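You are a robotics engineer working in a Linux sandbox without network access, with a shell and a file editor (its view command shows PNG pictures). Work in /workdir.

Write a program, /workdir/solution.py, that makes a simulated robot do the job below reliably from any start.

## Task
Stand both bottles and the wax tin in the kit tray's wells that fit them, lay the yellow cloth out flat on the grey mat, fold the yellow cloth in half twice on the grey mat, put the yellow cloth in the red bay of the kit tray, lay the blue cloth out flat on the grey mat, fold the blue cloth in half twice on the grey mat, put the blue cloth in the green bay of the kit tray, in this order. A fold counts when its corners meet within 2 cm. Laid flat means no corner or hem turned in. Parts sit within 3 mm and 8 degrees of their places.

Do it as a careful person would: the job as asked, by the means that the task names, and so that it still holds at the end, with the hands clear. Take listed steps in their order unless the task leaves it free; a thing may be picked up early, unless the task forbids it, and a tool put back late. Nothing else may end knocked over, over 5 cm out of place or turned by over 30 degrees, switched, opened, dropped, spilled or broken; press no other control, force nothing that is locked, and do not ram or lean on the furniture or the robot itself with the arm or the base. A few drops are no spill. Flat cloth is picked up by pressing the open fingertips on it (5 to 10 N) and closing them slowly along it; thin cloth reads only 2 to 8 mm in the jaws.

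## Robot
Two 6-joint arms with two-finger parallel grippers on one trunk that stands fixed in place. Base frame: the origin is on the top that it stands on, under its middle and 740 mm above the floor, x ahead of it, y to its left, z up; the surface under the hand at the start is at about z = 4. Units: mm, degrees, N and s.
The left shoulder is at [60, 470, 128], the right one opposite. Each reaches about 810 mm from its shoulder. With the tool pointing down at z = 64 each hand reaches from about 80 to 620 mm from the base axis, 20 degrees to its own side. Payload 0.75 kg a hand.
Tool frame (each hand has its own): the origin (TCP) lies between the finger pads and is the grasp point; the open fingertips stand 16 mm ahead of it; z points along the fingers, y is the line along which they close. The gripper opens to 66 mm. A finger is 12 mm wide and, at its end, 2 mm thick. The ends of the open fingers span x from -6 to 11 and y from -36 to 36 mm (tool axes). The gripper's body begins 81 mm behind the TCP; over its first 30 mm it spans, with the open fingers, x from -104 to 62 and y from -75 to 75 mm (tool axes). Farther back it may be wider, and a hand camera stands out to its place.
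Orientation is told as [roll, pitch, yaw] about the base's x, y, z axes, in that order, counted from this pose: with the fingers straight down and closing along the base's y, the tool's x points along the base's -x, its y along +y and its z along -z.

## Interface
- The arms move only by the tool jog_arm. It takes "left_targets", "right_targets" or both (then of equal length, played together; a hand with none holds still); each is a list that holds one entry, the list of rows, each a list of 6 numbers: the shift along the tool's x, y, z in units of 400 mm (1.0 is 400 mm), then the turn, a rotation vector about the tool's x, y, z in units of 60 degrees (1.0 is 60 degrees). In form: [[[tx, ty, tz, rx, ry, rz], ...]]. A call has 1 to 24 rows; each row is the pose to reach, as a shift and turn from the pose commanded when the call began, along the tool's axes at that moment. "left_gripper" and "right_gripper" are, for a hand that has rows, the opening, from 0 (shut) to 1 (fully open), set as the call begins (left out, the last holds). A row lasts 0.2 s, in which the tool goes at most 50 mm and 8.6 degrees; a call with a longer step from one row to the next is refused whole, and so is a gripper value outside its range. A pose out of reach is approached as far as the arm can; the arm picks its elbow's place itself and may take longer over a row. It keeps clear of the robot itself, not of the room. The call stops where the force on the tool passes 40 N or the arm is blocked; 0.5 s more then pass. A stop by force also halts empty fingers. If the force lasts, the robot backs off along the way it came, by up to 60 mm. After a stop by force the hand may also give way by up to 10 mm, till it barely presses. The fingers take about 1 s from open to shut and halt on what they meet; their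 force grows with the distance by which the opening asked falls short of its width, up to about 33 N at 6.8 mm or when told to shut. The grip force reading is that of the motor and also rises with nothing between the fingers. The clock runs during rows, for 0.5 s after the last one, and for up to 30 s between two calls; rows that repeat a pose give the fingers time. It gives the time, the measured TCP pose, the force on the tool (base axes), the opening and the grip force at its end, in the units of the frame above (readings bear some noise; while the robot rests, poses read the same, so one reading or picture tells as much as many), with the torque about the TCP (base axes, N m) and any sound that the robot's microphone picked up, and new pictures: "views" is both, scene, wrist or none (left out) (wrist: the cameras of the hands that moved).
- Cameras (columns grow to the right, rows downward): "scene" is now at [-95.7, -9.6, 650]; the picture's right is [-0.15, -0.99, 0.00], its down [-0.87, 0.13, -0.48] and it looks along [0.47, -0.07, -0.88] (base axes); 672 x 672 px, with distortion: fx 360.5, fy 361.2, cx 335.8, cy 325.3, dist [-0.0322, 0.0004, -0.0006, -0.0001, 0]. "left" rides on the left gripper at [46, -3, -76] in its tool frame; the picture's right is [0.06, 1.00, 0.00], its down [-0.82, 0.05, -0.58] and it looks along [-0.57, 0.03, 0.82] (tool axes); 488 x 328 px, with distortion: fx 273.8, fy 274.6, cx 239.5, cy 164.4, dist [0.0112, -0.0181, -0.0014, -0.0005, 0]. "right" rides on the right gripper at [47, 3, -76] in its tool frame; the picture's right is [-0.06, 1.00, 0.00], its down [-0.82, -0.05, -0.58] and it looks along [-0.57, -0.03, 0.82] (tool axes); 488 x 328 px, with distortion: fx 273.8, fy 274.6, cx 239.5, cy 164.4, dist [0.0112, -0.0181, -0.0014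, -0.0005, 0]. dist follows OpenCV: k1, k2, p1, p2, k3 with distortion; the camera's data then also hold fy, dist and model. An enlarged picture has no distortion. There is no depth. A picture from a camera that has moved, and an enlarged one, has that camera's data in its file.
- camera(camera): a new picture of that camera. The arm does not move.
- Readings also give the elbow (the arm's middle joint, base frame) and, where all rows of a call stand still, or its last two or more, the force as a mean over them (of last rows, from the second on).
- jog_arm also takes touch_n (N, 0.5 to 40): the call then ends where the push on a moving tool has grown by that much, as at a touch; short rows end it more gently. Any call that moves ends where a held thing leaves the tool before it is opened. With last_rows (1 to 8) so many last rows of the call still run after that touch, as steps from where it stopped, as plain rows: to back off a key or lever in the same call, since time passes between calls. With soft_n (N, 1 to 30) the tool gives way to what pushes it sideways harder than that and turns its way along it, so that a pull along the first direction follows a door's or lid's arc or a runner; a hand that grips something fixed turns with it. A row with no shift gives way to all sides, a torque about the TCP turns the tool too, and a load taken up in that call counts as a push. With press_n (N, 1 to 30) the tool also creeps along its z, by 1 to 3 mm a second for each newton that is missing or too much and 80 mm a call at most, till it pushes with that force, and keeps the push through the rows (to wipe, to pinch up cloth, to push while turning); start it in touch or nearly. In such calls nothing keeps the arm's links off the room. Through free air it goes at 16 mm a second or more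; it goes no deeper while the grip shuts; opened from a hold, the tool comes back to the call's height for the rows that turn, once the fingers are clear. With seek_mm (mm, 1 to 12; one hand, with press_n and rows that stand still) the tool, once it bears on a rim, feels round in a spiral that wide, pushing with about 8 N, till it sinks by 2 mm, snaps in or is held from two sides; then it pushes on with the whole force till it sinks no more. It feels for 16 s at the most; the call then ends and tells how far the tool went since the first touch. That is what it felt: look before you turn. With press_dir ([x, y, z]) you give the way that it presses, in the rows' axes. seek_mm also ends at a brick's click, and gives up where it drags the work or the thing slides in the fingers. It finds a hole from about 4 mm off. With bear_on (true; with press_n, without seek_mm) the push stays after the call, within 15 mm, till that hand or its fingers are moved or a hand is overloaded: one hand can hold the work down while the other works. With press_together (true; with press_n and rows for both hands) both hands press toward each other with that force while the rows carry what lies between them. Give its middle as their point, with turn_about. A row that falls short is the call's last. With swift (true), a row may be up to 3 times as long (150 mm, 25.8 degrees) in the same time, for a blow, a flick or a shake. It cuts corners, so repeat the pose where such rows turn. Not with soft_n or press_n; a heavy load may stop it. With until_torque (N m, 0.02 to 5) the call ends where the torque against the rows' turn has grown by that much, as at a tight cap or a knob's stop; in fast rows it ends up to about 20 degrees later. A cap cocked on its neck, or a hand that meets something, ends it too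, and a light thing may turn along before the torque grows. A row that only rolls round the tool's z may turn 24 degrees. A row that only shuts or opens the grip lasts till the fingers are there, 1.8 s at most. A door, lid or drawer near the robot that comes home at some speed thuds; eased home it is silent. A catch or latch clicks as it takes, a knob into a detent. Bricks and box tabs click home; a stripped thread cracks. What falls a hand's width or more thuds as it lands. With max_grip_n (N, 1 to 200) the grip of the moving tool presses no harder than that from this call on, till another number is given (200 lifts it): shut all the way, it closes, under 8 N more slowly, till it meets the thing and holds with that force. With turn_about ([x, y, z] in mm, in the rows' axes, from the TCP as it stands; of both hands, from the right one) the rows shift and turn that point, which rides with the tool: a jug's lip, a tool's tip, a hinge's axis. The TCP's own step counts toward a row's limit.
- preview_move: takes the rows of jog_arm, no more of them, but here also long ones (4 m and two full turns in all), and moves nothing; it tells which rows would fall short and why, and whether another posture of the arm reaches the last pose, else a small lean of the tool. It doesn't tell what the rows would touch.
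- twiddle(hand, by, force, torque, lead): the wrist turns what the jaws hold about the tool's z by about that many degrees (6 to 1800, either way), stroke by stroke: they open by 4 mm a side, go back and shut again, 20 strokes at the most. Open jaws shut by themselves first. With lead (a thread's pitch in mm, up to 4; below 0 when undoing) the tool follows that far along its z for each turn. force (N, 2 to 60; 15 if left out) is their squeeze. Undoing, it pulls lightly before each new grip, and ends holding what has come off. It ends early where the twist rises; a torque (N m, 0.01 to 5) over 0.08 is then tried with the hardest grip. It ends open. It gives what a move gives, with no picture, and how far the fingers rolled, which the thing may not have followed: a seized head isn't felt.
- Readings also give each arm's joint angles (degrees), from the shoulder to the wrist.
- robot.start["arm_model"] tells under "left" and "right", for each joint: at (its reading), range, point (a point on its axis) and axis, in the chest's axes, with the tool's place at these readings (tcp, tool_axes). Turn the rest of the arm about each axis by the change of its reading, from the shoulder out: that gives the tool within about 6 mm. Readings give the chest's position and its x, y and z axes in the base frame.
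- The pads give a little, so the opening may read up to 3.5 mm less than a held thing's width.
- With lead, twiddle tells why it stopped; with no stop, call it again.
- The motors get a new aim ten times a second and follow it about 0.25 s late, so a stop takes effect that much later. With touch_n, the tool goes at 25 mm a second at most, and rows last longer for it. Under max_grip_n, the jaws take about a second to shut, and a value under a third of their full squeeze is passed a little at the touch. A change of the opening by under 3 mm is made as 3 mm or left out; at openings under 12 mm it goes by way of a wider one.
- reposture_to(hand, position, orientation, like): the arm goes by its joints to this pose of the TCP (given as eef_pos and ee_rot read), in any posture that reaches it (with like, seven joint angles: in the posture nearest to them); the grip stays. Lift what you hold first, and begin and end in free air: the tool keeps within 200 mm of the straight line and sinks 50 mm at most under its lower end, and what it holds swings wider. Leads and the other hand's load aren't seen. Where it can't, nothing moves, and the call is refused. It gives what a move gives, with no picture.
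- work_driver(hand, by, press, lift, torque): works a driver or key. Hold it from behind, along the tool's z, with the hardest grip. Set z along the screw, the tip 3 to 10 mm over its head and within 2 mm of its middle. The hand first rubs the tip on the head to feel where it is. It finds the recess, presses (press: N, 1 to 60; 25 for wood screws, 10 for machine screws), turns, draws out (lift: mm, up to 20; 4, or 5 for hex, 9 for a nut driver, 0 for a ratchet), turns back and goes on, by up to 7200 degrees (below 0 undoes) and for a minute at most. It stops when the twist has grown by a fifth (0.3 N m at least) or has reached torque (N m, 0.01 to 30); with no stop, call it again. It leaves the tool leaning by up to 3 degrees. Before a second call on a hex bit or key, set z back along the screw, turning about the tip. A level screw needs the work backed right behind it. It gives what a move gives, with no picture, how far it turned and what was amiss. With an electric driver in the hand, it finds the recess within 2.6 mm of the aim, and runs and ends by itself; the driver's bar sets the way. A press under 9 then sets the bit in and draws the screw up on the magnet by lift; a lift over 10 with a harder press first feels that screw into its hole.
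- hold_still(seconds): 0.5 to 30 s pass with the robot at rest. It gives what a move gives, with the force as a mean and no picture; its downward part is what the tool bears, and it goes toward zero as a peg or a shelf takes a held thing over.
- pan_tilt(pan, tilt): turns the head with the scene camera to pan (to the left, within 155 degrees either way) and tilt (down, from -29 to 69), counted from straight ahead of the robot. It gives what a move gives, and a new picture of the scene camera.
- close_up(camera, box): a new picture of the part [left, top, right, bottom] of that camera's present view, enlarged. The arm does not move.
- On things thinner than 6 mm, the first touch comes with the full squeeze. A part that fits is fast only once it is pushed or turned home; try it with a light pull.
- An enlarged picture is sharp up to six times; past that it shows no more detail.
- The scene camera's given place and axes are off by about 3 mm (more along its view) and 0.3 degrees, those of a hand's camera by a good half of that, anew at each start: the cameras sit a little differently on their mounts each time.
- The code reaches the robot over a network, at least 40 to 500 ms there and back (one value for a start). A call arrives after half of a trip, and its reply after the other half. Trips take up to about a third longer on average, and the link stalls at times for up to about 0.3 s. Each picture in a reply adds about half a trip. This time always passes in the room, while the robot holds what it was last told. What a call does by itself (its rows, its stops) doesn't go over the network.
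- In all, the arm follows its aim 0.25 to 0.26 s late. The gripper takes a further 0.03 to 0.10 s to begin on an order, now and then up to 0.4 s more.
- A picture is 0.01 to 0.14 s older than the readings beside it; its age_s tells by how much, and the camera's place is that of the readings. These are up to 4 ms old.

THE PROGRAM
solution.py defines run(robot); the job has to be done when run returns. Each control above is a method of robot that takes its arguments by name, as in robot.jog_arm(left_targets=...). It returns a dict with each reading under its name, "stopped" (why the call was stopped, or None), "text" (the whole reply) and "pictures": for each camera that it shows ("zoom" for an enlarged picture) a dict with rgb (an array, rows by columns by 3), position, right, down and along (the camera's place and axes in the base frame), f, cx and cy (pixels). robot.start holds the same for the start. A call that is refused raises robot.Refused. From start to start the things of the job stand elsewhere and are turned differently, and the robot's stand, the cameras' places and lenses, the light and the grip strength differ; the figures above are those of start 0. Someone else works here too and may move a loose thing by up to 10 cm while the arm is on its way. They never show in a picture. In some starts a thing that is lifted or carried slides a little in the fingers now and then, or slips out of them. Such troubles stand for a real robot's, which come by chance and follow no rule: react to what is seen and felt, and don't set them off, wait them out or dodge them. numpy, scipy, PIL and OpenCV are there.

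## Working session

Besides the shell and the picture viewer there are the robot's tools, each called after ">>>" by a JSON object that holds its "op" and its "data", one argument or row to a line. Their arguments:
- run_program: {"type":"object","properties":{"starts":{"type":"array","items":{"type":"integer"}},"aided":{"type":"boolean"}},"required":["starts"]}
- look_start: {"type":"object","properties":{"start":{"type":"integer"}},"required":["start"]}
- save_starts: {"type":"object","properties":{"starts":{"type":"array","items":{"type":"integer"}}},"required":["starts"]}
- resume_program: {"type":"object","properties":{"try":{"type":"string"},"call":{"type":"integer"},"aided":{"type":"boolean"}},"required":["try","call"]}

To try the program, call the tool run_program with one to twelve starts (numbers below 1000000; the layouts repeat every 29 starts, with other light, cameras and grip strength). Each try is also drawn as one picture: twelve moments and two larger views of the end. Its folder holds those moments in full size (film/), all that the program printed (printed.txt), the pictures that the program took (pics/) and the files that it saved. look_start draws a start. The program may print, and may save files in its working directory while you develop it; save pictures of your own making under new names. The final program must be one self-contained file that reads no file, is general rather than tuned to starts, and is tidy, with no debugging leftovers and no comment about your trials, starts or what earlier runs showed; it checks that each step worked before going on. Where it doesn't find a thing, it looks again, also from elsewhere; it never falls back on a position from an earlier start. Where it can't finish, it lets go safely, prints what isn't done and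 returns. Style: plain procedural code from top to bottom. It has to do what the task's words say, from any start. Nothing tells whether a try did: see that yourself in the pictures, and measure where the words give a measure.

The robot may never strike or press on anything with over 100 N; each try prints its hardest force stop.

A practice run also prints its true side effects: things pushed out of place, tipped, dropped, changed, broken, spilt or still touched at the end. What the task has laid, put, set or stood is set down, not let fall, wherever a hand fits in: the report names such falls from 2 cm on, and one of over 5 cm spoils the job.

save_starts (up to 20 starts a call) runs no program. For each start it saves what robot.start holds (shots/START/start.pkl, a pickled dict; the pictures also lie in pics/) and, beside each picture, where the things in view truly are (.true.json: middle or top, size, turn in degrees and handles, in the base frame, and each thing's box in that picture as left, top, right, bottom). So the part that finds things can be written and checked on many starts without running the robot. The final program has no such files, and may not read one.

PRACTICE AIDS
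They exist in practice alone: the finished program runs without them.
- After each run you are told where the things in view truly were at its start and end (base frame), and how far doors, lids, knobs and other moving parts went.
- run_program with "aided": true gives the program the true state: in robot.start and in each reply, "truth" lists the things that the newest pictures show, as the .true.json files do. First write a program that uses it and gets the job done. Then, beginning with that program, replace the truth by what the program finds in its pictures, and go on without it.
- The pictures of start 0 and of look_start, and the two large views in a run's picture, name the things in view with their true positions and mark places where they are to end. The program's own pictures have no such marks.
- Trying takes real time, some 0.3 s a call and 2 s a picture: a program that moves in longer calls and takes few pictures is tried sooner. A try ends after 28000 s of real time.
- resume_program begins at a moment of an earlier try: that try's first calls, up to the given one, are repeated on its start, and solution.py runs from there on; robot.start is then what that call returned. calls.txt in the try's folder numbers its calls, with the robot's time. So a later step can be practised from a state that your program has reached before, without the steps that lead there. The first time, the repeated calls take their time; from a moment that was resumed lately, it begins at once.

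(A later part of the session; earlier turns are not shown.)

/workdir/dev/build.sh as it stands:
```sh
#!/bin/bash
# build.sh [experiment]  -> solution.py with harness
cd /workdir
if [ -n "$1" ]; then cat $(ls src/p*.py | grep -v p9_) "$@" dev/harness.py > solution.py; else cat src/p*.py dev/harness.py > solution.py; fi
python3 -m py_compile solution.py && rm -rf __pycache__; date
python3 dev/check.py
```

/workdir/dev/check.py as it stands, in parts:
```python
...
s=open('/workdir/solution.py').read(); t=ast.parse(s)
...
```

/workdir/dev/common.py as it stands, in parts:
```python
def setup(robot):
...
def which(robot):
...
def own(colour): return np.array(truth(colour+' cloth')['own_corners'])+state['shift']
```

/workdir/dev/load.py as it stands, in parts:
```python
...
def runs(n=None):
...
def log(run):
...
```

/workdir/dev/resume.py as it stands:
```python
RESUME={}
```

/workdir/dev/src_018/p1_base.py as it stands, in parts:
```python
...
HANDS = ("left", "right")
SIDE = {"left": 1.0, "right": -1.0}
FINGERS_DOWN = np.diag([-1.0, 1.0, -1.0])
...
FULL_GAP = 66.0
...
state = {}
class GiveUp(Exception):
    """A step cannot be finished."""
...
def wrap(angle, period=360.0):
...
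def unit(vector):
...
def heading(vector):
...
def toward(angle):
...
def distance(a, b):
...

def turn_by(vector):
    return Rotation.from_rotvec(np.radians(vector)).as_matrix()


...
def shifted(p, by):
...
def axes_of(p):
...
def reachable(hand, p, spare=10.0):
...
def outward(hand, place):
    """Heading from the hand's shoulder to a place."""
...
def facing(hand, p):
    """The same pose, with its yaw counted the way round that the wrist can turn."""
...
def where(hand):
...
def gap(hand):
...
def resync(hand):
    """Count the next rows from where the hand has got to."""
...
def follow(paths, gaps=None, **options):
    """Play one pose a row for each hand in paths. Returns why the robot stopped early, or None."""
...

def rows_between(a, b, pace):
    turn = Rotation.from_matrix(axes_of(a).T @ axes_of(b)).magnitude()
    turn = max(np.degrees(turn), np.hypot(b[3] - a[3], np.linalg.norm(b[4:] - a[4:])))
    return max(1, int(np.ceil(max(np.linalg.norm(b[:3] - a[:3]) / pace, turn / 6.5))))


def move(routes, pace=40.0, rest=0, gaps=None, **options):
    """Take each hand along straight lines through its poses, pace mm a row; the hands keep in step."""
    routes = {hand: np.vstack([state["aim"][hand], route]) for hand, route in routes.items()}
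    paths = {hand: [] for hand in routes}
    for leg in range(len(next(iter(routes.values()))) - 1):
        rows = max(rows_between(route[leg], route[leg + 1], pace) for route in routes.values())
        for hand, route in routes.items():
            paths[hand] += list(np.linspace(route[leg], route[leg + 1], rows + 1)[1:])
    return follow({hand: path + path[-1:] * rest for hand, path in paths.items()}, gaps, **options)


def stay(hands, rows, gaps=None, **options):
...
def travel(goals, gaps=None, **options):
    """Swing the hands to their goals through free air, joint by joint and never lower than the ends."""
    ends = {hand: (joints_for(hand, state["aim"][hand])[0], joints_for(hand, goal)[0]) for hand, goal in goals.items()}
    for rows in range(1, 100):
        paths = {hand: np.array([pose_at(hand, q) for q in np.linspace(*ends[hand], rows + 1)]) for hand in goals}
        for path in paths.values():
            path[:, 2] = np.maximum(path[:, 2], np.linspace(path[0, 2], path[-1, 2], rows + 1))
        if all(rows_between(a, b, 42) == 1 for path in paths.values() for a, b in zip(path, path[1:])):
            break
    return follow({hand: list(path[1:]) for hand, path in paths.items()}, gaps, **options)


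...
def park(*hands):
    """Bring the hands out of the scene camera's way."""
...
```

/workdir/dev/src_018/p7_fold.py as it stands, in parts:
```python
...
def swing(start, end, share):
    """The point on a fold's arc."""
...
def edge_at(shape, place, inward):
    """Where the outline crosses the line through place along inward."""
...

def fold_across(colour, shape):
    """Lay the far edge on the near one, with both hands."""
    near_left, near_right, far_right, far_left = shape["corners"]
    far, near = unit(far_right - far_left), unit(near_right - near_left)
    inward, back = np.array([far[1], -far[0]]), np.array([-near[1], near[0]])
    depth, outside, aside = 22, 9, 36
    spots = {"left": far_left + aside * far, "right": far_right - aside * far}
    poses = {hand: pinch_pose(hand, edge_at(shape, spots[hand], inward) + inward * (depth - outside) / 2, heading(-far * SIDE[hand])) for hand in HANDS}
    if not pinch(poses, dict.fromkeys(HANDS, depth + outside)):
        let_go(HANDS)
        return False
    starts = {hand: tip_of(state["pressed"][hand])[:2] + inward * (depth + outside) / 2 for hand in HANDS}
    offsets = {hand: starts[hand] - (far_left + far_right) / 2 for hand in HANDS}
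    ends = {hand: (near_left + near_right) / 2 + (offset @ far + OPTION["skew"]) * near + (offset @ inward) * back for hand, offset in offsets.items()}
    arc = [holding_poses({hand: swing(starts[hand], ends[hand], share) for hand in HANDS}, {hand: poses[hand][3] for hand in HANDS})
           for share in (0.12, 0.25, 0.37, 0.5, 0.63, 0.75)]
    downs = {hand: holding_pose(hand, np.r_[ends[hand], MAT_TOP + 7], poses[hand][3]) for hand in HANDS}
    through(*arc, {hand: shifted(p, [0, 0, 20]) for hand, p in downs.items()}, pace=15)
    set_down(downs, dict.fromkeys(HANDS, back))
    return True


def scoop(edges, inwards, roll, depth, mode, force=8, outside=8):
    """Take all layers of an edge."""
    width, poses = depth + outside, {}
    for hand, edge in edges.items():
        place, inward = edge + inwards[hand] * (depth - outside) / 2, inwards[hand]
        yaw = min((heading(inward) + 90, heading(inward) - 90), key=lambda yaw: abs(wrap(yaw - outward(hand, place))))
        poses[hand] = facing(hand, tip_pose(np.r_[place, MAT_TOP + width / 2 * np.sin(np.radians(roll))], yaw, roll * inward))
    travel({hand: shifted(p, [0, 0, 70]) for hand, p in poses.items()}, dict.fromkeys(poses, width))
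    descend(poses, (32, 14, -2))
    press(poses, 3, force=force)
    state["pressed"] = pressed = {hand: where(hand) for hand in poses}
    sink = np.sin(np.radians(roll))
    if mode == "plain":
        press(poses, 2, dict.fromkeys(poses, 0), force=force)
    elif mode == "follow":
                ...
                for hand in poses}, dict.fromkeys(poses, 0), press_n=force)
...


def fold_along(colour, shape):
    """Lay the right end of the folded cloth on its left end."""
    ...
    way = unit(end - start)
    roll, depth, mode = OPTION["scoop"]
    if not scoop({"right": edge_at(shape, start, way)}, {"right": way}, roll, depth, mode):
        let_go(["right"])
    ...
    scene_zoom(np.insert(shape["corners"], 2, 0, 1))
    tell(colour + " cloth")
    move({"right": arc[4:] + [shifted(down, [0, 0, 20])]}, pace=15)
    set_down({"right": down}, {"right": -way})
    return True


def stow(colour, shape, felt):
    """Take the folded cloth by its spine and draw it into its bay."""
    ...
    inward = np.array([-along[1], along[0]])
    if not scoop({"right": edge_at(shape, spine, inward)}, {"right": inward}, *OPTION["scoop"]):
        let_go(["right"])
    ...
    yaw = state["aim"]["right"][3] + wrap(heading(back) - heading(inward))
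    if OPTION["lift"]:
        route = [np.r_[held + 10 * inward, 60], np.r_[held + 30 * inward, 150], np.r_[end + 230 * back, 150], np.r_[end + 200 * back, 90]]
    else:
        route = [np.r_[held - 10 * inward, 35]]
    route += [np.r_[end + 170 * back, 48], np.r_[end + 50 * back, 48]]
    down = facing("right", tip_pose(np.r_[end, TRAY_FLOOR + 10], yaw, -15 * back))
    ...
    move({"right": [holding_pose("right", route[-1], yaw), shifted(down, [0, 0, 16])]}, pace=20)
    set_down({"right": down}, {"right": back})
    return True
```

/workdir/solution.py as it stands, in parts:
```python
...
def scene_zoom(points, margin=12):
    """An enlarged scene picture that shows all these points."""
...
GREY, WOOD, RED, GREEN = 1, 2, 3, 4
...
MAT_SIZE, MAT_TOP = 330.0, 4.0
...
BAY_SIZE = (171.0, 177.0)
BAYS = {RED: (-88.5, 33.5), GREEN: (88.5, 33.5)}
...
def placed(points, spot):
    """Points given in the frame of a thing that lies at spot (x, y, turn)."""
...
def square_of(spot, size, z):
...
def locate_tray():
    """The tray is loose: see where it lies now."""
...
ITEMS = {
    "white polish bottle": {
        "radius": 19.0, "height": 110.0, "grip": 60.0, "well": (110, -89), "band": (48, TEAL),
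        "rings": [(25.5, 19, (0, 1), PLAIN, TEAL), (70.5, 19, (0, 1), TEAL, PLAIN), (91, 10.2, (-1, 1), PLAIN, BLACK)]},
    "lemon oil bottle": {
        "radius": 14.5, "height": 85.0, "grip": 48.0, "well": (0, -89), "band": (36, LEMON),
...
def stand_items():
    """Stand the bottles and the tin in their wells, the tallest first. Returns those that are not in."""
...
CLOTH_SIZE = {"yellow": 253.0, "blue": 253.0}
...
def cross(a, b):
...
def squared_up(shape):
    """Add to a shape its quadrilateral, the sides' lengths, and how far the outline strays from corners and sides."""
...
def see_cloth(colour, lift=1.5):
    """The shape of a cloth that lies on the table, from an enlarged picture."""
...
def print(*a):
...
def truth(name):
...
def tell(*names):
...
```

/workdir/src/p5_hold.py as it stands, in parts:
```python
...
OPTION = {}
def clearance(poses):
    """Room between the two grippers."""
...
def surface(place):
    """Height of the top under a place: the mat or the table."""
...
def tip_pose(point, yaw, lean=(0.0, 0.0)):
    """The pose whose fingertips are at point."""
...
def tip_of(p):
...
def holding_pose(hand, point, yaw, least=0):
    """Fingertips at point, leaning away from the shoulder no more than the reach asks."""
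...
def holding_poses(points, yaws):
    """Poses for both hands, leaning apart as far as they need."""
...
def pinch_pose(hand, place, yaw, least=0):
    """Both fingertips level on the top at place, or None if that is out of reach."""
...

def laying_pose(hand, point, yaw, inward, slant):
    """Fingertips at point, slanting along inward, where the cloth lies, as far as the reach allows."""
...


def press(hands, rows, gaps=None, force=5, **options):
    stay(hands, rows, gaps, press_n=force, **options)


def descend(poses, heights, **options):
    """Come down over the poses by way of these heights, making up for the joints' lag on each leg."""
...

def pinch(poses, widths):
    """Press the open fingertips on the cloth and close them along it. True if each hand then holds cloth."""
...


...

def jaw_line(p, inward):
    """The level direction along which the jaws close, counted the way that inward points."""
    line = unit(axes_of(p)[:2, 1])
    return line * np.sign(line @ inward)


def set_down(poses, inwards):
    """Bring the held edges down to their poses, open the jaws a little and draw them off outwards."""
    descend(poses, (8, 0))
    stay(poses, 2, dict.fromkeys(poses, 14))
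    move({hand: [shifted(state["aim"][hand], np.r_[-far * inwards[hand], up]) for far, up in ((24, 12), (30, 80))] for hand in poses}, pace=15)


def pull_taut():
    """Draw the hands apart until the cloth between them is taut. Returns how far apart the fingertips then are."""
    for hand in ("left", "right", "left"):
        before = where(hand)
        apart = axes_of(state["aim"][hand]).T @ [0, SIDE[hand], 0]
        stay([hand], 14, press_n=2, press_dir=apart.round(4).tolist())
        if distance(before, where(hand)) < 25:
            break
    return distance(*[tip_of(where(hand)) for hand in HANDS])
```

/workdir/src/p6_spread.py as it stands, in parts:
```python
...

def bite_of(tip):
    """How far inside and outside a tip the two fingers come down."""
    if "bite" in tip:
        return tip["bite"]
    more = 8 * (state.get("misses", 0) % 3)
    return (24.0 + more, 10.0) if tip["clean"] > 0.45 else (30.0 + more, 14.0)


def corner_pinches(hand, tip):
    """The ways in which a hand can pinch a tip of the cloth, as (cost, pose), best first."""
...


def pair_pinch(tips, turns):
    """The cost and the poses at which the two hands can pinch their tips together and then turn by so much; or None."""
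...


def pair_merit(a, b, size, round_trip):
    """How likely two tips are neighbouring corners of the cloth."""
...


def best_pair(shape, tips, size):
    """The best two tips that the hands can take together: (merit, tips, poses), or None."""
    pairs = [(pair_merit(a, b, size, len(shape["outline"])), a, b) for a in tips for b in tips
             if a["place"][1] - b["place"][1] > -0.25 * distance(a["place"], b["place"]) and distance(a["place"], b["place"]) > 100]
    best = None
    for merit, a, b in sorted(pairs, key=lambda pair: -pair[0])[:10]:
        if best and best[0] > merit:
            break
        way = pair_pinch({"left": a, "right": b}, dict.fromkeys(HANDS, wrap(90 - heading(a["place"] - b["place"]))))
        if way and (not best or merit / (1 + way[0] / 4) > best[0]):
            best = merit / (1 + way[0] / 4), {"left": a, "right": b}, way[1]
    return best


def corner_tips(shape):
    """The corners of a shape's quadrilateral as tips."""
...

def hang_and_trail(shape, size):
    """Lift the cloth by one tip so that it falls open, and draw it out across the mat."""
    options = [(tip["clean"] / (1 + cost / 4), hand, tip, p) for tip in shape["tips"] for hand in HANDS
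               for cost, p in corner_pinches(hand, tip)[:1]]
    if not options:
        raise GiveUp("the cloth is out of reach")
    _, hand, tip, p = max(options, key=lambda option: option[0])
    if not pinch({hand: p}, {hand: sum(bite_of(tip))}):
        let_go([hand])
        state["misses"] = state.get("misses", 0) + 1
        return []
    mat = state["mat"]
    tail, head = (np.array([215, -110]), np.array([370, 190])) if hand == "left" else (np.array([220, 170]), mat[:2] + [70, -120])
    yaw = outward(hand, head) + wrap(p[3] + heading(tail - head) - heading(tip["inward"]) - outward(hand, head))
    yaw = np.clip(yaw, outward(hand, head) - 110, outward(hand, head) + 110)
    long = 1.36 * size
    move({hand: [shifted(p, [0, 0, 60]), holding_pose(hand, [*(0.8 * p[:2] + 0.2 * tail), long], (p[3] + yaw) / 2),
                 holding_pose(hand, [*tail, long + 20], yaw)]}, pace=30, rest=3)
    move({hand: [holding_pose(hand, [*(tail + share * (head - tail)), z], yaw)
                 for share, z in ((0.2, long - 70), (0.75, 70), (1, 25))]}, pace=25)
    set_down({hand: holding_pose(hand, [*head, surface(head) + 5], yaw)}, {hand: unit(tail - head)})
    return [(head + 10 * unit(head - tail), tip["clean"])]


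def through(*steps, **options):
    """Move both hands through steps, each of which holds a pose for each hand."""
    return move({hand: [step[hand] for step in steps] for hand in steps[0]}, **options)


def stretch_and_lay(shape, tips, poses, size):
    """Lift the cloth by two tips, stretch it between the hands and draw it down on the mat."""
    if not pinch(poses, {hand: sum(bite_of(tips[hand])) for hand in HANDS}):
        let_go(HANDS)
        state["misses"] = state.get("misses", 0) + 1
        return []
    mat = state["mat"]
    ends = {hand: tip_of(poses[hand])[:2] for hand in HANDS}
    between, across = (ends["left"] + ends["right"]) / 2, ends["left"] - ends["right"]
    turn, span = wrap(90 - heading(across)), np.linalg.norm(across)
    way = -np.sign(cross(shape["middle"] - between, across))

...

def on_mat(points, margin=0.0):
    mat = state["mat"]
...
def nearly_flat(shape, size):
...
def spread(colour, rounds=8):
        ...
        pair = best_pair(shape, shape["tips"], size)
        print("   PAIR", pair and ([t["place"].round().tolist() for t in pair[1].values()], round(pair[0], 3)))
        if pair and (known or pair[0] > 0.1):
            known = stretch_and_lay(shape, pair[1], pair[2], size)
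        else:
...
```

View /workdir/start0/pics/000_scene.png

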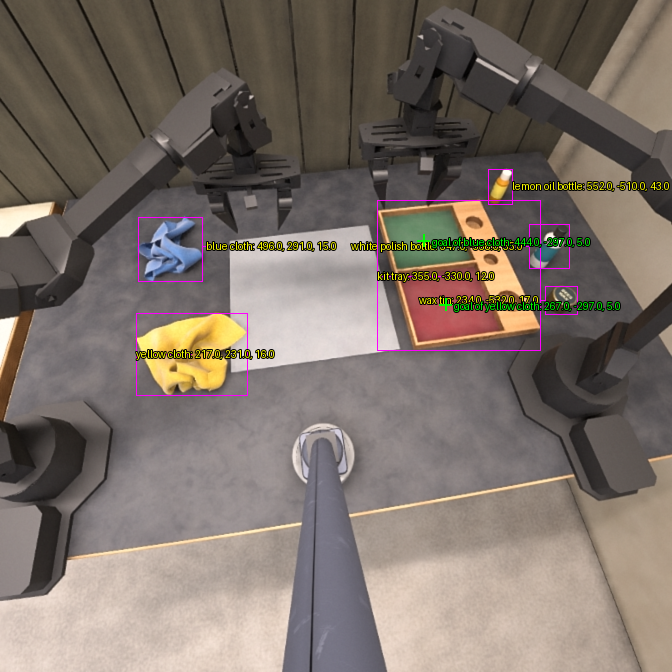

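```bash
cd /workdir; python3 - <<'E'
p=open('src/p1_base.py').read()
a=p.index('def rows_between'); b=p.index('def move(')
p=p[:a]+'''def rows_between(a, b, pace):
    """How many rows the way from one pose to another needs, as a fraction."""
    turn = np.degrees(np.arccos(np.clip((np.trace(axes_of(a).T @ axes_of(b)) - 1) / 2, -1, 1)))
    turn = max(turn, np.hypot(b[3] - a[3], np.linalg.norm(b[4:] - a[4:])))
    return max(np.linalg.norm(b[:3] - a[:3]) / pace, turn / 6.5, 0.01)


'''+p[b:]
p=p.replace('''        rows = max(rows_between(route[leg], route[leg + 1], pace) for route in routes.values())''','''        rows = int(np.ceil(max(rows_between(route[leg], route[leg + 1], pace) for route in routes.values())))''')
p=p.replace('''    for rows in range(1, 100):
        paths =''','''    rows = 1
    for _ in range(12):
        paths =''')
p=p.replace('''        if all(rows_between(a, b, 42) == 1 for path in paths.values() for a, b in zip(path, path[1:])):
            break
''','''        longest = max(rows_between(a, b, 42) for path in paths.values() for a, b in zip(path, path[1:]))
        if longest <= 1:
            break
        rows = int(np.ceil(rows * longest))
''')
p=p.replace('''def turn_by(vector):
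    return Rotation.from_rotvec(np.radians(vector)).as_matrix()''','''def turn_by(vector):
    return cv2.Rodrigues(np.radians(np.asarray(vector, float)))[0]''')
open('src/p1_base.py','w').write(p)

p=open('src/p5_hold.py').read()
a=p.index('def laying_pose'); b=p.index('def press(')
p=p[:a]+p[b:]
a=p.index('def pinch(poses'); b=p.index('def pull_taut')
p=p[:a]+'''def jaw_line(p, inward):
    """The level direction along which the jaws close, counted the way that inward points."""
    line = unit(axes_of(p)[:2, 1])
    return line * np.sign(line @ inward)


def holds(hands):
    return all(gap(hand) > 0.25 for hand in hands)


def pinch(poses, widths, inwards):
    """Press the open fingertips on the cloth and close them along it; a hand that feels nothing bites deeper."""
    travel({hand: shifted(p, [0, 0, 70]) for hand, p in poses.items()}, widths)
    state["deeper"] = dict.fromkeys(poses, 0)
    for more in (0, 8, 16):
        poses = {hand: p for hand, p in poses.items() if not (more and holds([hand]))}
        if not poses:
            break
        wider = {hand: min(widths[hand] + more, FULL_GAP) for hand in poses}
        if more:
            press(poses, 2, wider)
            rise(poses, 30)
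        descend({hand: shifted(p, more / 2 * jaw_line(p, inwards[hand])) for hand, p in poses.items()}, (32, 14, -2)[bool(more):])
        press(poses, 3)
        press(poses, 2, dict.fromkeys(poses, 0))
        state["deeper"].update(dict.fromkeys(poses, more))
    print("   PINCH", state["deeper"], [gap(hand) for hand in state["deeper"]])


def rise(hands, by=80):
    move({hand: shifted(state["aim"][hand], [0, 0, by]) for hand in hands}, pace=20)


def let_go(hands):
    """Lower the hands to the top, open them and draw them up."""
    high = [hand for hand in hands if tip_of(where(hand))[2] > 20]
    if high:
        move({hand: holding_pose(hand, np.r_[tip_of(state["aim"][hand])[:2], 10], state["aim"][hand][3]) for hand in high}, pace=20)
    stay(hands, 3, dict.fromkeys(hands, 24))
    rise(hands)


def set_down(poses, inwards, stroke, how):
    """Bring the held edges down to their poses, open the jaws a little and stroke the edges open outwards."""
    descend(poses, (8, 0))
    outs = {hand: -jaw_line(p, inwards[hand]) for hand, p in poses.items()}
    if how == "press":
        descend(poses, (-6,))
        press(poses, 2, force=3)
        follow({hand: [shifted(state["aim"][hand], 19 * share * outs[hand]) for share in (0.5, 1, 1)] for hand in poses},
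               dict.fromkeys(poses, 32), press_n=3)
    elif how == "short":
        stay(poses, 2, dict.fromkeys(poses, 14))
        move({hand: shifted(state["aim"][hand], np.r_[24 * outs[hand], 12]) for hand in poses}, pace=15)
    elif how == "long":
        stay(poses, 2, dict.fromkeys(poses, 14))
        for share in (0.3, 0.65, 1):
            for hand in poses:
                resync(hand)
            move({hand: shifted(p, np.r_[share * (stroke + 8) * outs[hand], 2]) for hand, p in poses.items()}, pace=8)
    else:
        stay(poses, 2, dict.fromkeys(poses, 30))
    rise(poses)


def slide(places, by):
    """Press a closed fingertip of each hand on the cloth and draw it along."""
    poses = {hand: pinch_pose(hand, place, outward(hand, place) + 25 * SIDE[hand]) for hand, place in places.items()}
    ends = {hand: pinch_pose(hand, place + by, outward(hand, place) + 25 * SIDE[hand]) for hand, place in places.items()}
    if any(p is None for p in [*poses.values(), *ends.values()]):
        return
    travel({hand: shifted(p, [0, 0, 60]) for hand, p in poses.items()}, dict.fromkeys(poses, 0))
    descend(poses, (20, -2))
    press(poses, 2, force=3)
    move({hand: state["aim"][hand] + ends[hand] - p for hand, p in poses.items()}, pace=8, press_n=3)
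    rise(poses, 60)


'''+p[b:]
open('src/p5_hold.py','w').write(p)

p=open('src/p6_spread.py').read()
a=p.index('def bite_of'); b=p.index('def corner_pinches')
p=p[:a]+'''def bite_of(tip):
    """How far inside and outside a tip the two fingers come down."""
    return tip.get("bite") or ((44.0, -12.0) if OPTION["pleat"] else (34.0, 9.0))


'''+p[b:]
a=p.index('def pair_pinch'); b=p.index('def pair_merit')
p=p[:a]+'''def landing_yaw(hand, p, inward, turn, way):
    """The yaw that lays a corner, pinched at p, with its other face up, once the cloth is turned and faces way along x."""
    facing_way = turn + wrap(heading([way, 0]) - heading(jaw_line(p, inward)) - turn)
    return p[3] + facing_way + 45 * way * SIDE[hand] * (-1 if OPTION["pleat"] and not OPTION.get("folding") else 1)


def pair_pinch(tips, middle):
    """The cost, the poses at which the hands pinch their tips together, and the yaws at which they lay them; or None."""
    across = tips["left"]["place"] - tips["right"]["place"]
    turn, way = wrap(90 - heading(across)), np.sign(cross(middle - tips["right"]["place"], across))
    ways = {hand: [] for hand in HANDS}
    for hand in HANDS:
        for cost, p in corner_pinches(hand, tips[hand]):
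            yaw = landing_yaw(hand, p, tips[hand]["inward"], turn, way)
            twist = abs(yaw - outward(hand, state["mat"][:2] + [0, 110 * SIDE[hand]]))
            if twist < 135:
                ways[hand].append((cost + twist / 400, p, yaw))
    for left, right in sorted(((a, b) for a in ways["left"] for b in ways["right"]), key=lambda pair: pair[0][0] + pair[1][0]):
        if clearance({"left": left[1], "right": right[1]}) > 12:
            return {"cost": left[0] + right[0], "tips": tips, "turn": turn, "way": way,
                    "poses": {"left": left[1], "right": right[1]}, "yaws": {"left": left[2], "right": right[2]}}
    return None


'''+p[b:]
a=p.index('def best_pair'); b=p.index('def corner_tips')
p=p[:a]+'''def best_pair(shape, tips, size):
    """The best way to take two tips together, with its merit; or None."""
    pairs = [(pair_merit(a, b, size, len(shape["outline"])), a, b) for a in tips for b in tips
             if a["place"][1] - b["place"][1] > -0.25 * distance(a["place"], b["place"]) and distance(a["place"], b["place"]) > 100]
    best = None
    for merit, a, b in sorted(pairs, key=lambda pair: -pair[0])[:10]:
        if best and best["merit"] > merit:
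            break
        plan = pair_pinch({"left": a, "right": b}, shape["middle"])
        if plan and (not best or merit / (1 + plan["cost"] / 4) > best["merit"]):
            best = dict(plan, merit=merit / (1 + plan["cost"] / 4))
    return best


'''+p[b:]
a=p.index('def hang_and_trail'); b=p.index('def on_mat')
p=p[:a]+'''def hang_and_trail(shape, size):
    """Lift the cloth by one tip so that it falls open, and draw it out across the mat."""
    options = [(tip["clean"] / (1 + cost / 4), hand, tip, p) for tip in shape["tips"] for hand in HANDS
               for cost, p in corner_pinches(hand, tip)[:1]]
    if not options:
        raise GiveUp("the cloth is out of reach")
    _, hand, tip, p = max(options, key=lambda option: option[0])
    pinch({hand: p}, {hand: sum(bite_of(tip))}, {hand: tip["inward"]})
    mat = state["mat"]
    tail, head = (np.array([215, -110]), np.array([370, 190])) if hand == "left" else (np.array([220, 170]), mat[:2] + [70, -120])
    face = tail - head if OPTION["pleat"] else head - tail
    yaw = outward(hand, head) + wrap(p[3] + heading(face) - heading(jaw_line(p, tip["inward"])) - outward(hand, head))
    yaw = np.clip(yaw, outward(hand, head) - 130, outward(hand, head) + 130)
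    long = 1.36 * size
    move({hand: [shifted(p, [0, 0, 60]), holding_pose(hand, [*(0.8 * p[:2] + 0.2 * tail), long], (p[3] + yaw) / 2),
                 holding_pose(hand, [*tail, long + 20], yaw)]}, pace=30, rest=3)
    move({hand: [holding_pose(hand, [*(tail + share * (head - tail)), z], yaw)
                 for share, z in ((0.2, long - 70), (0.75, 70), (1, 25))]}, pace=25)
    set_down({hand: holding_pose(hand, [*head, surface(head) + 5], yaw)}, {hand: unit(tail - head)}, bite_of(tip)[0], OPTION["lay"])
    return [(head + 20 * unit(head - tail), tip["clean"])]


def through(*steps, **options):
    """Move both hands through steps, each of which holds a pose for each hand."""
    return move({hand: [step[hand] for step in steps] for hand in steps[0]}, **options)


def pinch_pair(plan):
    pinch(plan["poses"], {hand: sum(bite_of(plan["tips"][hand])) for hand in HANDS}, {hand: plan["tips"][hand]["inward"] for hand in HANDS})


def lay_middle():
    mat = state["mat"]
    return np.array([min(mat[0], 372), np.clip(-35, mat[1] - 15, mat[1] + 22)])


def stretch_and_lay(plan, size):
    """Lift the cloth by two tips, stretch it between the hands and draw it down on the mat, over the mat's edge."""
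    pinch_pair(plan)
    mat, poses, turn, way = state["mat"], plan["poses"], plan["turn"], plan["way"] * (-1 if OPTION["pleat"] else 1)
    ends = {hand: tip_of(state["aim"][hand])[:2] for hand in HANDS}
    between, span = (ends["left"] + ends["right"]) / 2, distance(*ends.values())

    def both(middle, z, apart, share=1.0):
        half = apart / 2 * toward(90 - (1 - share) * turn)
        return holding_poses({hand: np.r_[middle + SIDE[hand] * half, z] for hand in HANDS},
                             {hand: poses[hand][3] + share * (plan["yaws"][hand] - poses[hand][3]) for hand in HANDS})

    over, high = np.array([np.clip(mat[0], 300, 360), mat[1]]), size + 30
    through(*[both(between + share * (over - between), z, span - 16, share)
              for share, z in ((0, 90), (0.25, 190), (0.5, high - 20), (0.75, high), (1, high))], pace=30)
    taut = pull_taut() - 4
    span, middle = min(taut, size - 20), lay_middle()
    inset = np.clip((size - span) / 2, 15, 30)
    start = np.array([max(mat[0] - way * (MAT_SIZE / 2 + 45), 135), middle[1]])
    end = middle + [way * (size / 2 - inset), 0]
    print("   SPAN", round(taut), "way", way, [gap(hand) for hand in HANDS])
    through(both(start - [way * 15, 0], high, span), pace=25, rest=3)
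    places = {hand: end + [0, SIDE[hand] * span / 2] for hand in HANDS}
    inwards = {hand: unit([-way, -SIDE[hand]]) for hand in HANDS}
    downs = holding_poses({hand: np.r_[places[hand], MAT_TOP + 5] for hand in HANDS}, plan["yaws"])
    through(*[both(start + [way * far, 0], z, span) for far, z in ((0, size - 10), (50, size - 45), (110, size - 95))],
            both(end - [way * 70, 0], 65, span), {hand: shifted(p, [0, 0, 16]) for hand, p in downs.items()}, pace=20)
    set_down(downs, inwards, 1.4 * inset, OPTION["lay"])
    return [(places[hand] - 25 * inwards[hand], plan["tips"][hand]["clean"] * (1 if size - 80 < taut < size + 10 else 0.4)) for hand in HANDS]


'''+p[b:]
p=p.replace('''        print("   PAIR", pair and ([t["place"].round().tolist() for t in pair[1].values()], round(pair[0], 3)))
        if pair and (known or pair[0] > 0.1):
            known = stretch_and_lay(shape, pair[1], pair[2], size)''','''        print("   PAIR", pair and ([t["place"].round().tolist() for t in pair["tips"].values()], round(pair["merit"], 3)))
        if pair and (known or pair["merit"] > 0.1):
            known = stretch_and_lay(pair, size)''')
open('src/p6_spread.py','w').write(p)

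p=open('src/p7_fold.py').read()
a=p.index('def fold_across'); b=p.index('def scoop')
p=p[:a]+'''def fold_across(shape):
    """Lay the far corners on the near ones, with both hands."""
    corners = corner_tips(shape)
    depth = OPTION["depth"]
    tips = {"left": dict(corners[3], bite=(depth, 9)), "right": dict(corners[2], bite=(depth, 9))}
    goals = {"left": corners[0], "right": corners[1]}
    OPTION["folding"] = True
    plan = pair_pinch(tips, shape["middle"])
    OPTION["folding"] = False
    if plan is None:
        return False
    pinch_pair(plan)
    depths = {hand: depth + state["deeper"][hand] for hand in HANDS}
    starts = {hand: tips[hand]["place"] + depths[hand] * tips[hand]["inward"] for hand in HANDS}
    ends = {hand: goals[hand]["place"] + depths[hand] * goals[hand]["inward"] for hand in HANDS}
    arc = [holding_poses({hand: swing(starts[hand], ends[hand], share) for hand in HANDS},
                         {hand: plan["poses"][hand][3] + share * (plan["yaws"][hand] - plan["poses"][hand][3]) for hand in HANDS})
           for share in (0.12, 0.25, 0.37, 0.5, 0.63, 0.75)]
    downs = holding_poses({hand: np.r_[ends[hand], MAT_TOP + 7] for hand in HANDS}, plan["yaws"])
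    through(*arc, {hand: shifted(p, [0, 0, 20]) for hand, p in downs.items()}, pace=15, views="wrist")
    held_state()
    set_down(downs, {hand: goals[hand]["inward"] for hand in HANDS}, depth, OPTION["fold"])
    return True


'''+p[b:]
a=p.index('def scoop'); b=p.index('def fold_along')
p=p[:a]+'''def scoop(edge, inward, depth, outside=8):
    """Take all layers of an edge with the right hand: one finger pins them while the other sweeps them up."""
    width, place = depth + outside, edge + inward * (depth - outside) / 2
    yaw = min((heading(inward) + 90, heading(inward) - 90), key=lambda yaw: abs(wrap(yaw - outward("right", place))))
    p = facing("right", tip_pose(np.r_[place, MAT_TOP + 0.5], yaw, 1.5 * inward))
    travel({"right": shifted(p, [0, 0, 70])}, {"right": width})
    descend({"right": p}, (32, 14, -2))
    press(["right"], 3, force=8)
    follow({"right": [shifted(state["aim"]["right"], np.r_[(width / 2 + 4) * inward, -2] * share) for share in (0.7, 1, 1)]},
           {"right": 0}, press_n=8)
    stay(["right"], 1)
    print("   SCOOP", gap("right"), (tip_of(where("right"))[:2] - edge) @ inward)
    return holds(["right"])


'''+p[b:]
p=p.replace('''    roll, depth, mode = OPTION["scoop"]
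    if not scoop({"right": edge_at(shape, start, way)}, {"right": way}, roll, depth, mode):''','''    if not scoop(edge_at(shape, start, way), way, 28):''')
p=p.replace('''    set_down({"right": down}, {"right": -way})''','''    set_down({"right": down}, {"right": -way}, depth, OPTION["fold2"])''')
p=p.replace('''scoop({"right": edge_at(shape, spine, inward)}, {"right": inward}, *OPTION["scoop"])''','''scoop(edge_at(shape, spine, inward), inward, 28)''')
p=p.replace('''    if OPTION["lift"]:
        route = [np.r_[held + 10 * inward, 60], np.r_[held + 30 * inward, 150], np.r_[end + 230 * back, 150], np.r_[end + 200 * back, 90]]
    else:
        route = [np.r_[held - 10 * inward, 35]]
    route += [np.r_''','''    route = [np.r_[held - 10 * inward, 35], np.r_''')
p=p.replace('''    set_down({"right": down}, {"right": back})''','''    set_down({"right": down}, {"right": back}, 0, "open")''')
p=p.replace('''    tell(colour + " cloth")
''','''    held_state()
''')
open('src/p7_fold.py','w').write(p)
E
cat > dev/log1.py <<'E'
def corner_looks(colour,shape):
    c=own(colour); o=shape['outline']; n=len(o); out=[]
    for i in range(4):
        j=int(np.argmin([distance(p,shape['corners'][i]) for p in c])); eye=state['scene']['position']; q=(eye+(c[j]-eye)*(5.5-eye[2])/(c[j,2]-eye[2]))[:2]
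        k=np.linalg.norm(o-q,axis=1).argmin()
        a=min(np.degrees(np.arccos(np.clip(unit(o[(m+9)%n]-o[m%n])@unit(o[(m-9)%n]-o[m%n]),-1,1))) for m in range(k-3,k+4)); d=distance(o[k],q); z=c[j,2]-surface(c[j])
        out.append(('X' if (a>138 or d>=5) and z<9 else 'U' if (a>125 or d>=5) and z>=9 else 'm' if a>118 else 'o',round(a),round(d),round(z),j))
    return out
def gaps_of(colour):
    c=own(colour); return sorted(round(float(np.linalg.norm(c[i]-c[j]))) for i in range(4) for j in range(i))
def report(colour,shape):
    t=truth(colour+' cloth')
    if not t: print('   SEEN',colour,'area %.2f'%(shape['area']/CLOTH_SIZE[colour]**2),shape['sides'].round(),shape['missing'].round(),round(shape['ragged'])); return
    print('   SEEN',colour,'area %.2f'%(shape['area']/CLOTH_SIZE[colour]**2),shape['sides'].round(),shape['missing'].round(),'rag %.0f'%shape['ragged'],'|',t['lies_open'],'top',t['top_z'],
          ' '.join('%s%d/%d/%d'%c[:4] for c in corner_looks(colour,shape)) if t['lies_open']>0.85 else 'D%s z%s'%(gaps_of(colour),own(colour)[:,2]))
def held_state():
    c=own(state['colour'])
    print('   HOLD',[(h[0],gap(h),(c[np.argmin(np.linalg.norm(c-tip_of(where(h)),axis=1))]-tip_of(where(h))).round().tolist()) for h in HANDS if where(h)[2]<200],c[:,2])
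E
cat > dev/e13.py <<'E'
def iron(hand,tip,kind):
    c,d=tip['place'],tip['inward']
    ways=[p for p in (pinch_pose(hand,c+d*40,heading(d)+a) for a in (90,-90)) if p is not None]
    if not ways: return
    p=min(ways,key=lambda p:abs(p[3]-outward(hand,c)))
    travel({hand:shifted(p,[0,0,60])},{hand:0}); descend({hand:p},(20,-2)); press([hand],2,force=3)
    if kind=='hover':
        descend({hand:p},(12,4)); stay([hand],3,{hand:66}); move({hand:shifted(state['aim'][hand],np.r_[-12*d,0])},pace=6); press([hand],1,force=3)
    else: follow({hand:[shifted(state['aim'][hand],-22*s*d) for s in (0.4,0.8,1,1)]},{hand:44},press_n=3)
    rise([hand],60)
def pull_by(shape,way,far):
    t=corner_tips(shape); I=(3,2) if way>0 else (0,1)
    slide({h:t[i]['place']+[-way*55,-SIDE[h]*20] for h,i in zip(HANDS,I)},np.array([way*far,0.]))
def do_cloth(colour,felt,k):
    size=CLOTH_SIZE[colour]; state['colour']=colour; locate_tray()
    shape=spread(colour,8)
    if nearly_flat(shape,size):
        for i in range(4):
            if corner_looks(colour,shape)[i][0] in 'UX' or corner_looks(colour,shape)[i][3]>13:
                kind=('hover','press')[(k//2+i)%2]; print('   IRON',i,kind); iron(('left','right','right','left')[i],corner_tips(shape)[i],kind); shape=see_cloth(colour)
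        for way,I in ((1,(2,3)),(-1,(0,1))):
            if any(corner_looks(colour,shape)[i][0]=='X' for i in I):
                print('   SCRAPE',way); edge=way*(shape['corners'][list(I),0]-state['mat'][0]).min() if way>0 else -(shape['corners'][list(I),0]-state['mat'][0]).max()
                pull_by(shape,way,165+35-edge); shape=see_cloth(colour)
                pull_by(shape,-way,way*(shape['corners'][:,0].mean()-lay_middle()[0])); shape=see_cloth(colour)
    print('   FOLD1')
    if not fold_across(shape): return
    shape=see_cloth(colour,3); print('   CORNERS',own(colour).round().tolist(),shape['corners'].round().tolist())
    print('   FOLD2')
    for _ in range(2):
        if fold_along(colour,shape): break
        shape=see_cloth(colour,3)
    shape=see_cloth(colour,5); print('   CORNERS',own(colour).round().tolist(),shape['corners'].round().tolist())
    print('   STOW'); locate_tray()
    for _ in range(2):
        if stow(colour,shape,felt): break
        shape=see_cloth(colour,5)
    park(*HANDS); locate_tray(); b=placed(BAYS[felt],state['tray'])
    scene_zoom(square_of(np.r_[b,0],BAY_SIZE,5)); t=truth(colour+' cloth')
    print('   STOWED',gaps_of(colour),t['lies_open'],(np.array(t['corners'])[:,:2]+state['shift'][:2]-b).round().tolist(),t['top_z'])
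def run(robot):
    setup(robot); k=which(robot)
    OPTION.update(views=None)
    print('   ITEMS',stand_items())
    for n,(colour,felt) in enumerate((('yellow',RED),('blue',GREEN))):
        pleat=(k+n)%3==0
        OPTION.update(pleat=pleat,lay='press' if pleat else ('short','long')[(k+n)%3-1],depth=(26,34)[(k//3+n)%2],fold=('short','long')[k//6%2],fold2=('short','long','open')[(k//2+n)%3])
        print('   CASE',k,colour,OPTION)
        try: do_cloth(colour,felt,k)
        except GiveUp as e: print('   GIVEUP',e)
E
dev/build.sh dev/keys.py dev/resume.py dev/common.py dev/log1.py dev/e13.py; cat > dev/sim.py <<'E'
# dry run of planning functions on a logged state
import sys; sys.path.insert(0,'/workdir/dev')
from load import *
exec(open('/workdir/solution.py').read().split('# ======== dev harness')[0])
L=log(runs(19)[int(sys.argv[1])]); i=[i for i,d in enumerate(L) if 'trial' in d['stack']][0]
state.update(pickle.loads(L[i-1]['state'])); state['reply']=[d for d in L[:i] if d['what']=='jog_arm'][-1]
import time
class R:
    rows=0
    def jog_arm(s,**kw):
        r=dict(state['reply'],stopped=None)
        for h in HANDS:
            if h+'_targets' in kw:
                rows=np.array([[0]*6]+kw[h+'_targets'][0]); st=np.linalg.norm(np.diff(rows[:,:3],axis=0),axis=1).max()*400
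                rot=Rotation.from_rotvec(rows[:,3:]*60,degrees=True); tu=np.degrees((rot[:-1].inv()*rot[1:]).magnitude()).max()
                assert st<50 and tu<8.6,(st,tu)
                p,a=state['command'][h]; r[h+'_eef_pos']=p+a@rows[-1,:3]*400; r[h+'_ee_rot']=Rotation.from_matrix(a@rot[-1].as_matrix()@FINGERS_DOWN).as_euler('xyz',degrees=True); r[h+'_finger_gap']=1.5
                n=len(rows)-1
        old=state['reply']; state['reply']=r; P={h:where(h) for h in HANDS}; state['reply']=old; s.rows+=n
        s.worst=min(s.worst,clearance(P)); s.bad+=[(h,P[h].round()) for h in HANDS if not reachable(h,P[h],0)]
        return r
state['robot']=R(); held_state=lambda:0
def square(mid,turn=0):
    c=placed(np.array([[-1,1],[-1,-1],[1,-1],[1,1]])*126.5,np.r_[mid,turn]); o=np.vstack([np.linspace(a,b,253,endpoint=False) for a,b in zip(c,np.roll(c,-1,0))])
    return squared_up({'outline':o,'middle':np.array(mid,float),'area':253.**2})
def attempt(name,f):
    r=state['robot']; r.worst=999; r.bad=[]; r.rows=0; t=time.time(); f(); park(*HANDS); print(name,'clear %.0f'%r.worst,'rows',r.rows,'cpu %.1f'%(time.time()-t),r.bad[:2])
if __name__=='__main__':
  for h in HANDS: resync(h)
  sh=square(lay_middle(),5); T=corner_tips(sh)
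  for pleat in (0,1):
    OPTION.update(pleat=pleat,lay='long',depth=34,fold='long')
    for I in ((3,2),(0,1)):
        plan=pair_pinch({'left':T[I[0]],'right':T[I[1]]},sh['middle']); print({k:plan[k] for k in('way','poses','yaws')})
        attempt(('lay',pleat,I),lambda:stretch_and_lay(plan,253))
  attempt('fold',lambda:fold_across(sh))
  for way in(1,-1): attempt('pull',lambda:pull_by(sh,way,75))
E
python3 dev/sim.py 1; python3 dev/sim.py 5 | grep clear
```

```text
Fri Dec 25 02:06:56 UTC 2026
undefined: set()
{'way': np.float64(-1.0), 'poses': {'left': array([478.96, 108.62,  20.  , -40.  ,   0.  ,   0.  ]), 'right': array([ 499.47, -125.81,   20.  ,   50.  ,    0.  ,    0.  ])}, 'yaws': {'left': np.float64(-135.0), 'right': np.float64(135.0)}}
   PINCH {'left': 0, 'right': 0} [1.5, 1.5]
   SPAN 215 way -1.0 [1.5, 1.5]
('lay', 0, (3, 2)) clear 20 rows 131 cpu 0.5 []
{'way': np.float64(1.0), 'poses': {'left': array([ 244.53,   88.11,   20.  , -130.  ,    0.  ,    0.  ]), 'right': array([ 265.04, -146.32,   20.  ,  140.  ,    0.  ,    0.  ])}, 'yaws': {'left': np.float64(-45.0), 'right': np.float64(45.00000000000003)}}
   PINCH {'left': 0, 'right': 0} [1.5, 1.5]
   SPAN 215 way 1.0 [1.5, 1.5]
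('lay', 0, (0, 1)) clear 20 rows 128 cpu 0.4 []
{'way': np.float64(-1.0), 'poses': {'left': array([467.75,  97.79,  21.06, -40.  ,  18.39, -15.43]), 'right': array([ 487.59, -115.84,   20.  ,   50.  ,    0.  ,    0.  ])}, 'yaws': {'left': np.float64(-45.0), 'right': np.float64(45.0)}}
   PINCH {'left': 0, 'right': 0} [1.5, 1.5]
   SPAN 190 way 1.0 [1.5, 1.5]
('lay', 1, (3, 2)) clear 28 rows 113 cpu 0.4 []
{'way': np.float64(1.0), 'poses': {'left': array([ 256.41,   78.15,   20.  , -130.  ,    0.  ,    0.  ]), 'right': array([ 275.  , -134.44,   20.  ,  -40.  ,    0.  ,    0.  ])}, 'yaws': {'left': np.float64(-135.0), 'right': np.float64(-45.0)}}
   PINCH {'left': 0, 'right': 0} [1.5, 1.5]
   SPAN 193 way -1.0 [1.5, 1.5]
('lay', 1, (0, 1)) clear 27 rows 131 cpu 0.3 []
   PINCH {'left': 0, 'right': 0} [1.5, 1.5]
fold clear 23 rows 83 cpu 0.4 []
pull clear 47 rows 48 cpu 0.2 []
pull clear 48 rows 47 cpu 0.1 []
('lay', 0, (3, 2)) clear 22 rows 127 cpu 0.4 []
('lay', 0, (0, 1)) clear 21 rows 126 cpu 0.4 []
('lay', 1, (3, 2)) clear 21 rows 113 cpu 0.4 []
('lay', 1, (0, 1)) clear 29 rows 127 cpu 0.4 []
fold clear 23 rows 81 cpu 0.4 []
pull clear 46 rows 47 cpu 0.2 []
pull clear 31 rows 48 cpu 0.2 []
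```

```bash
cd /workdir; sed -i 's|way \* (MAT_SIZE / 2 + 45), 135)|way * (MAT_SIZE / 2 + 55), 135)|' src/p6_spread.py; dev/build.sh dev/keys.py dev/resume.py dev/common.py dev/log1.py dev/e13.py; python3 dev/sim.py 1 | grep clear
```

```text
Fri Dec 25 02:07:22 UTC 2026
undefined: set()
('lay', 0, (3, 2)) clear 20 rows 131 cpu 0.4 []
('lay', 0, (0, 1)) clear 20 rows 128 cpu 0.3 []
('lay', 1, (3, 2)) clear 28 rows 115 cpu 0.3 []
('lay', 1, (0, 1)) clear 27 rows 132 cpu 0.4 []
fold clear 23 rows 83 cpu 0.4 []
pull clear 47 rows 48 cpu 0.2 []
pull clear 48 rows 47 cpu 0.2 []
```

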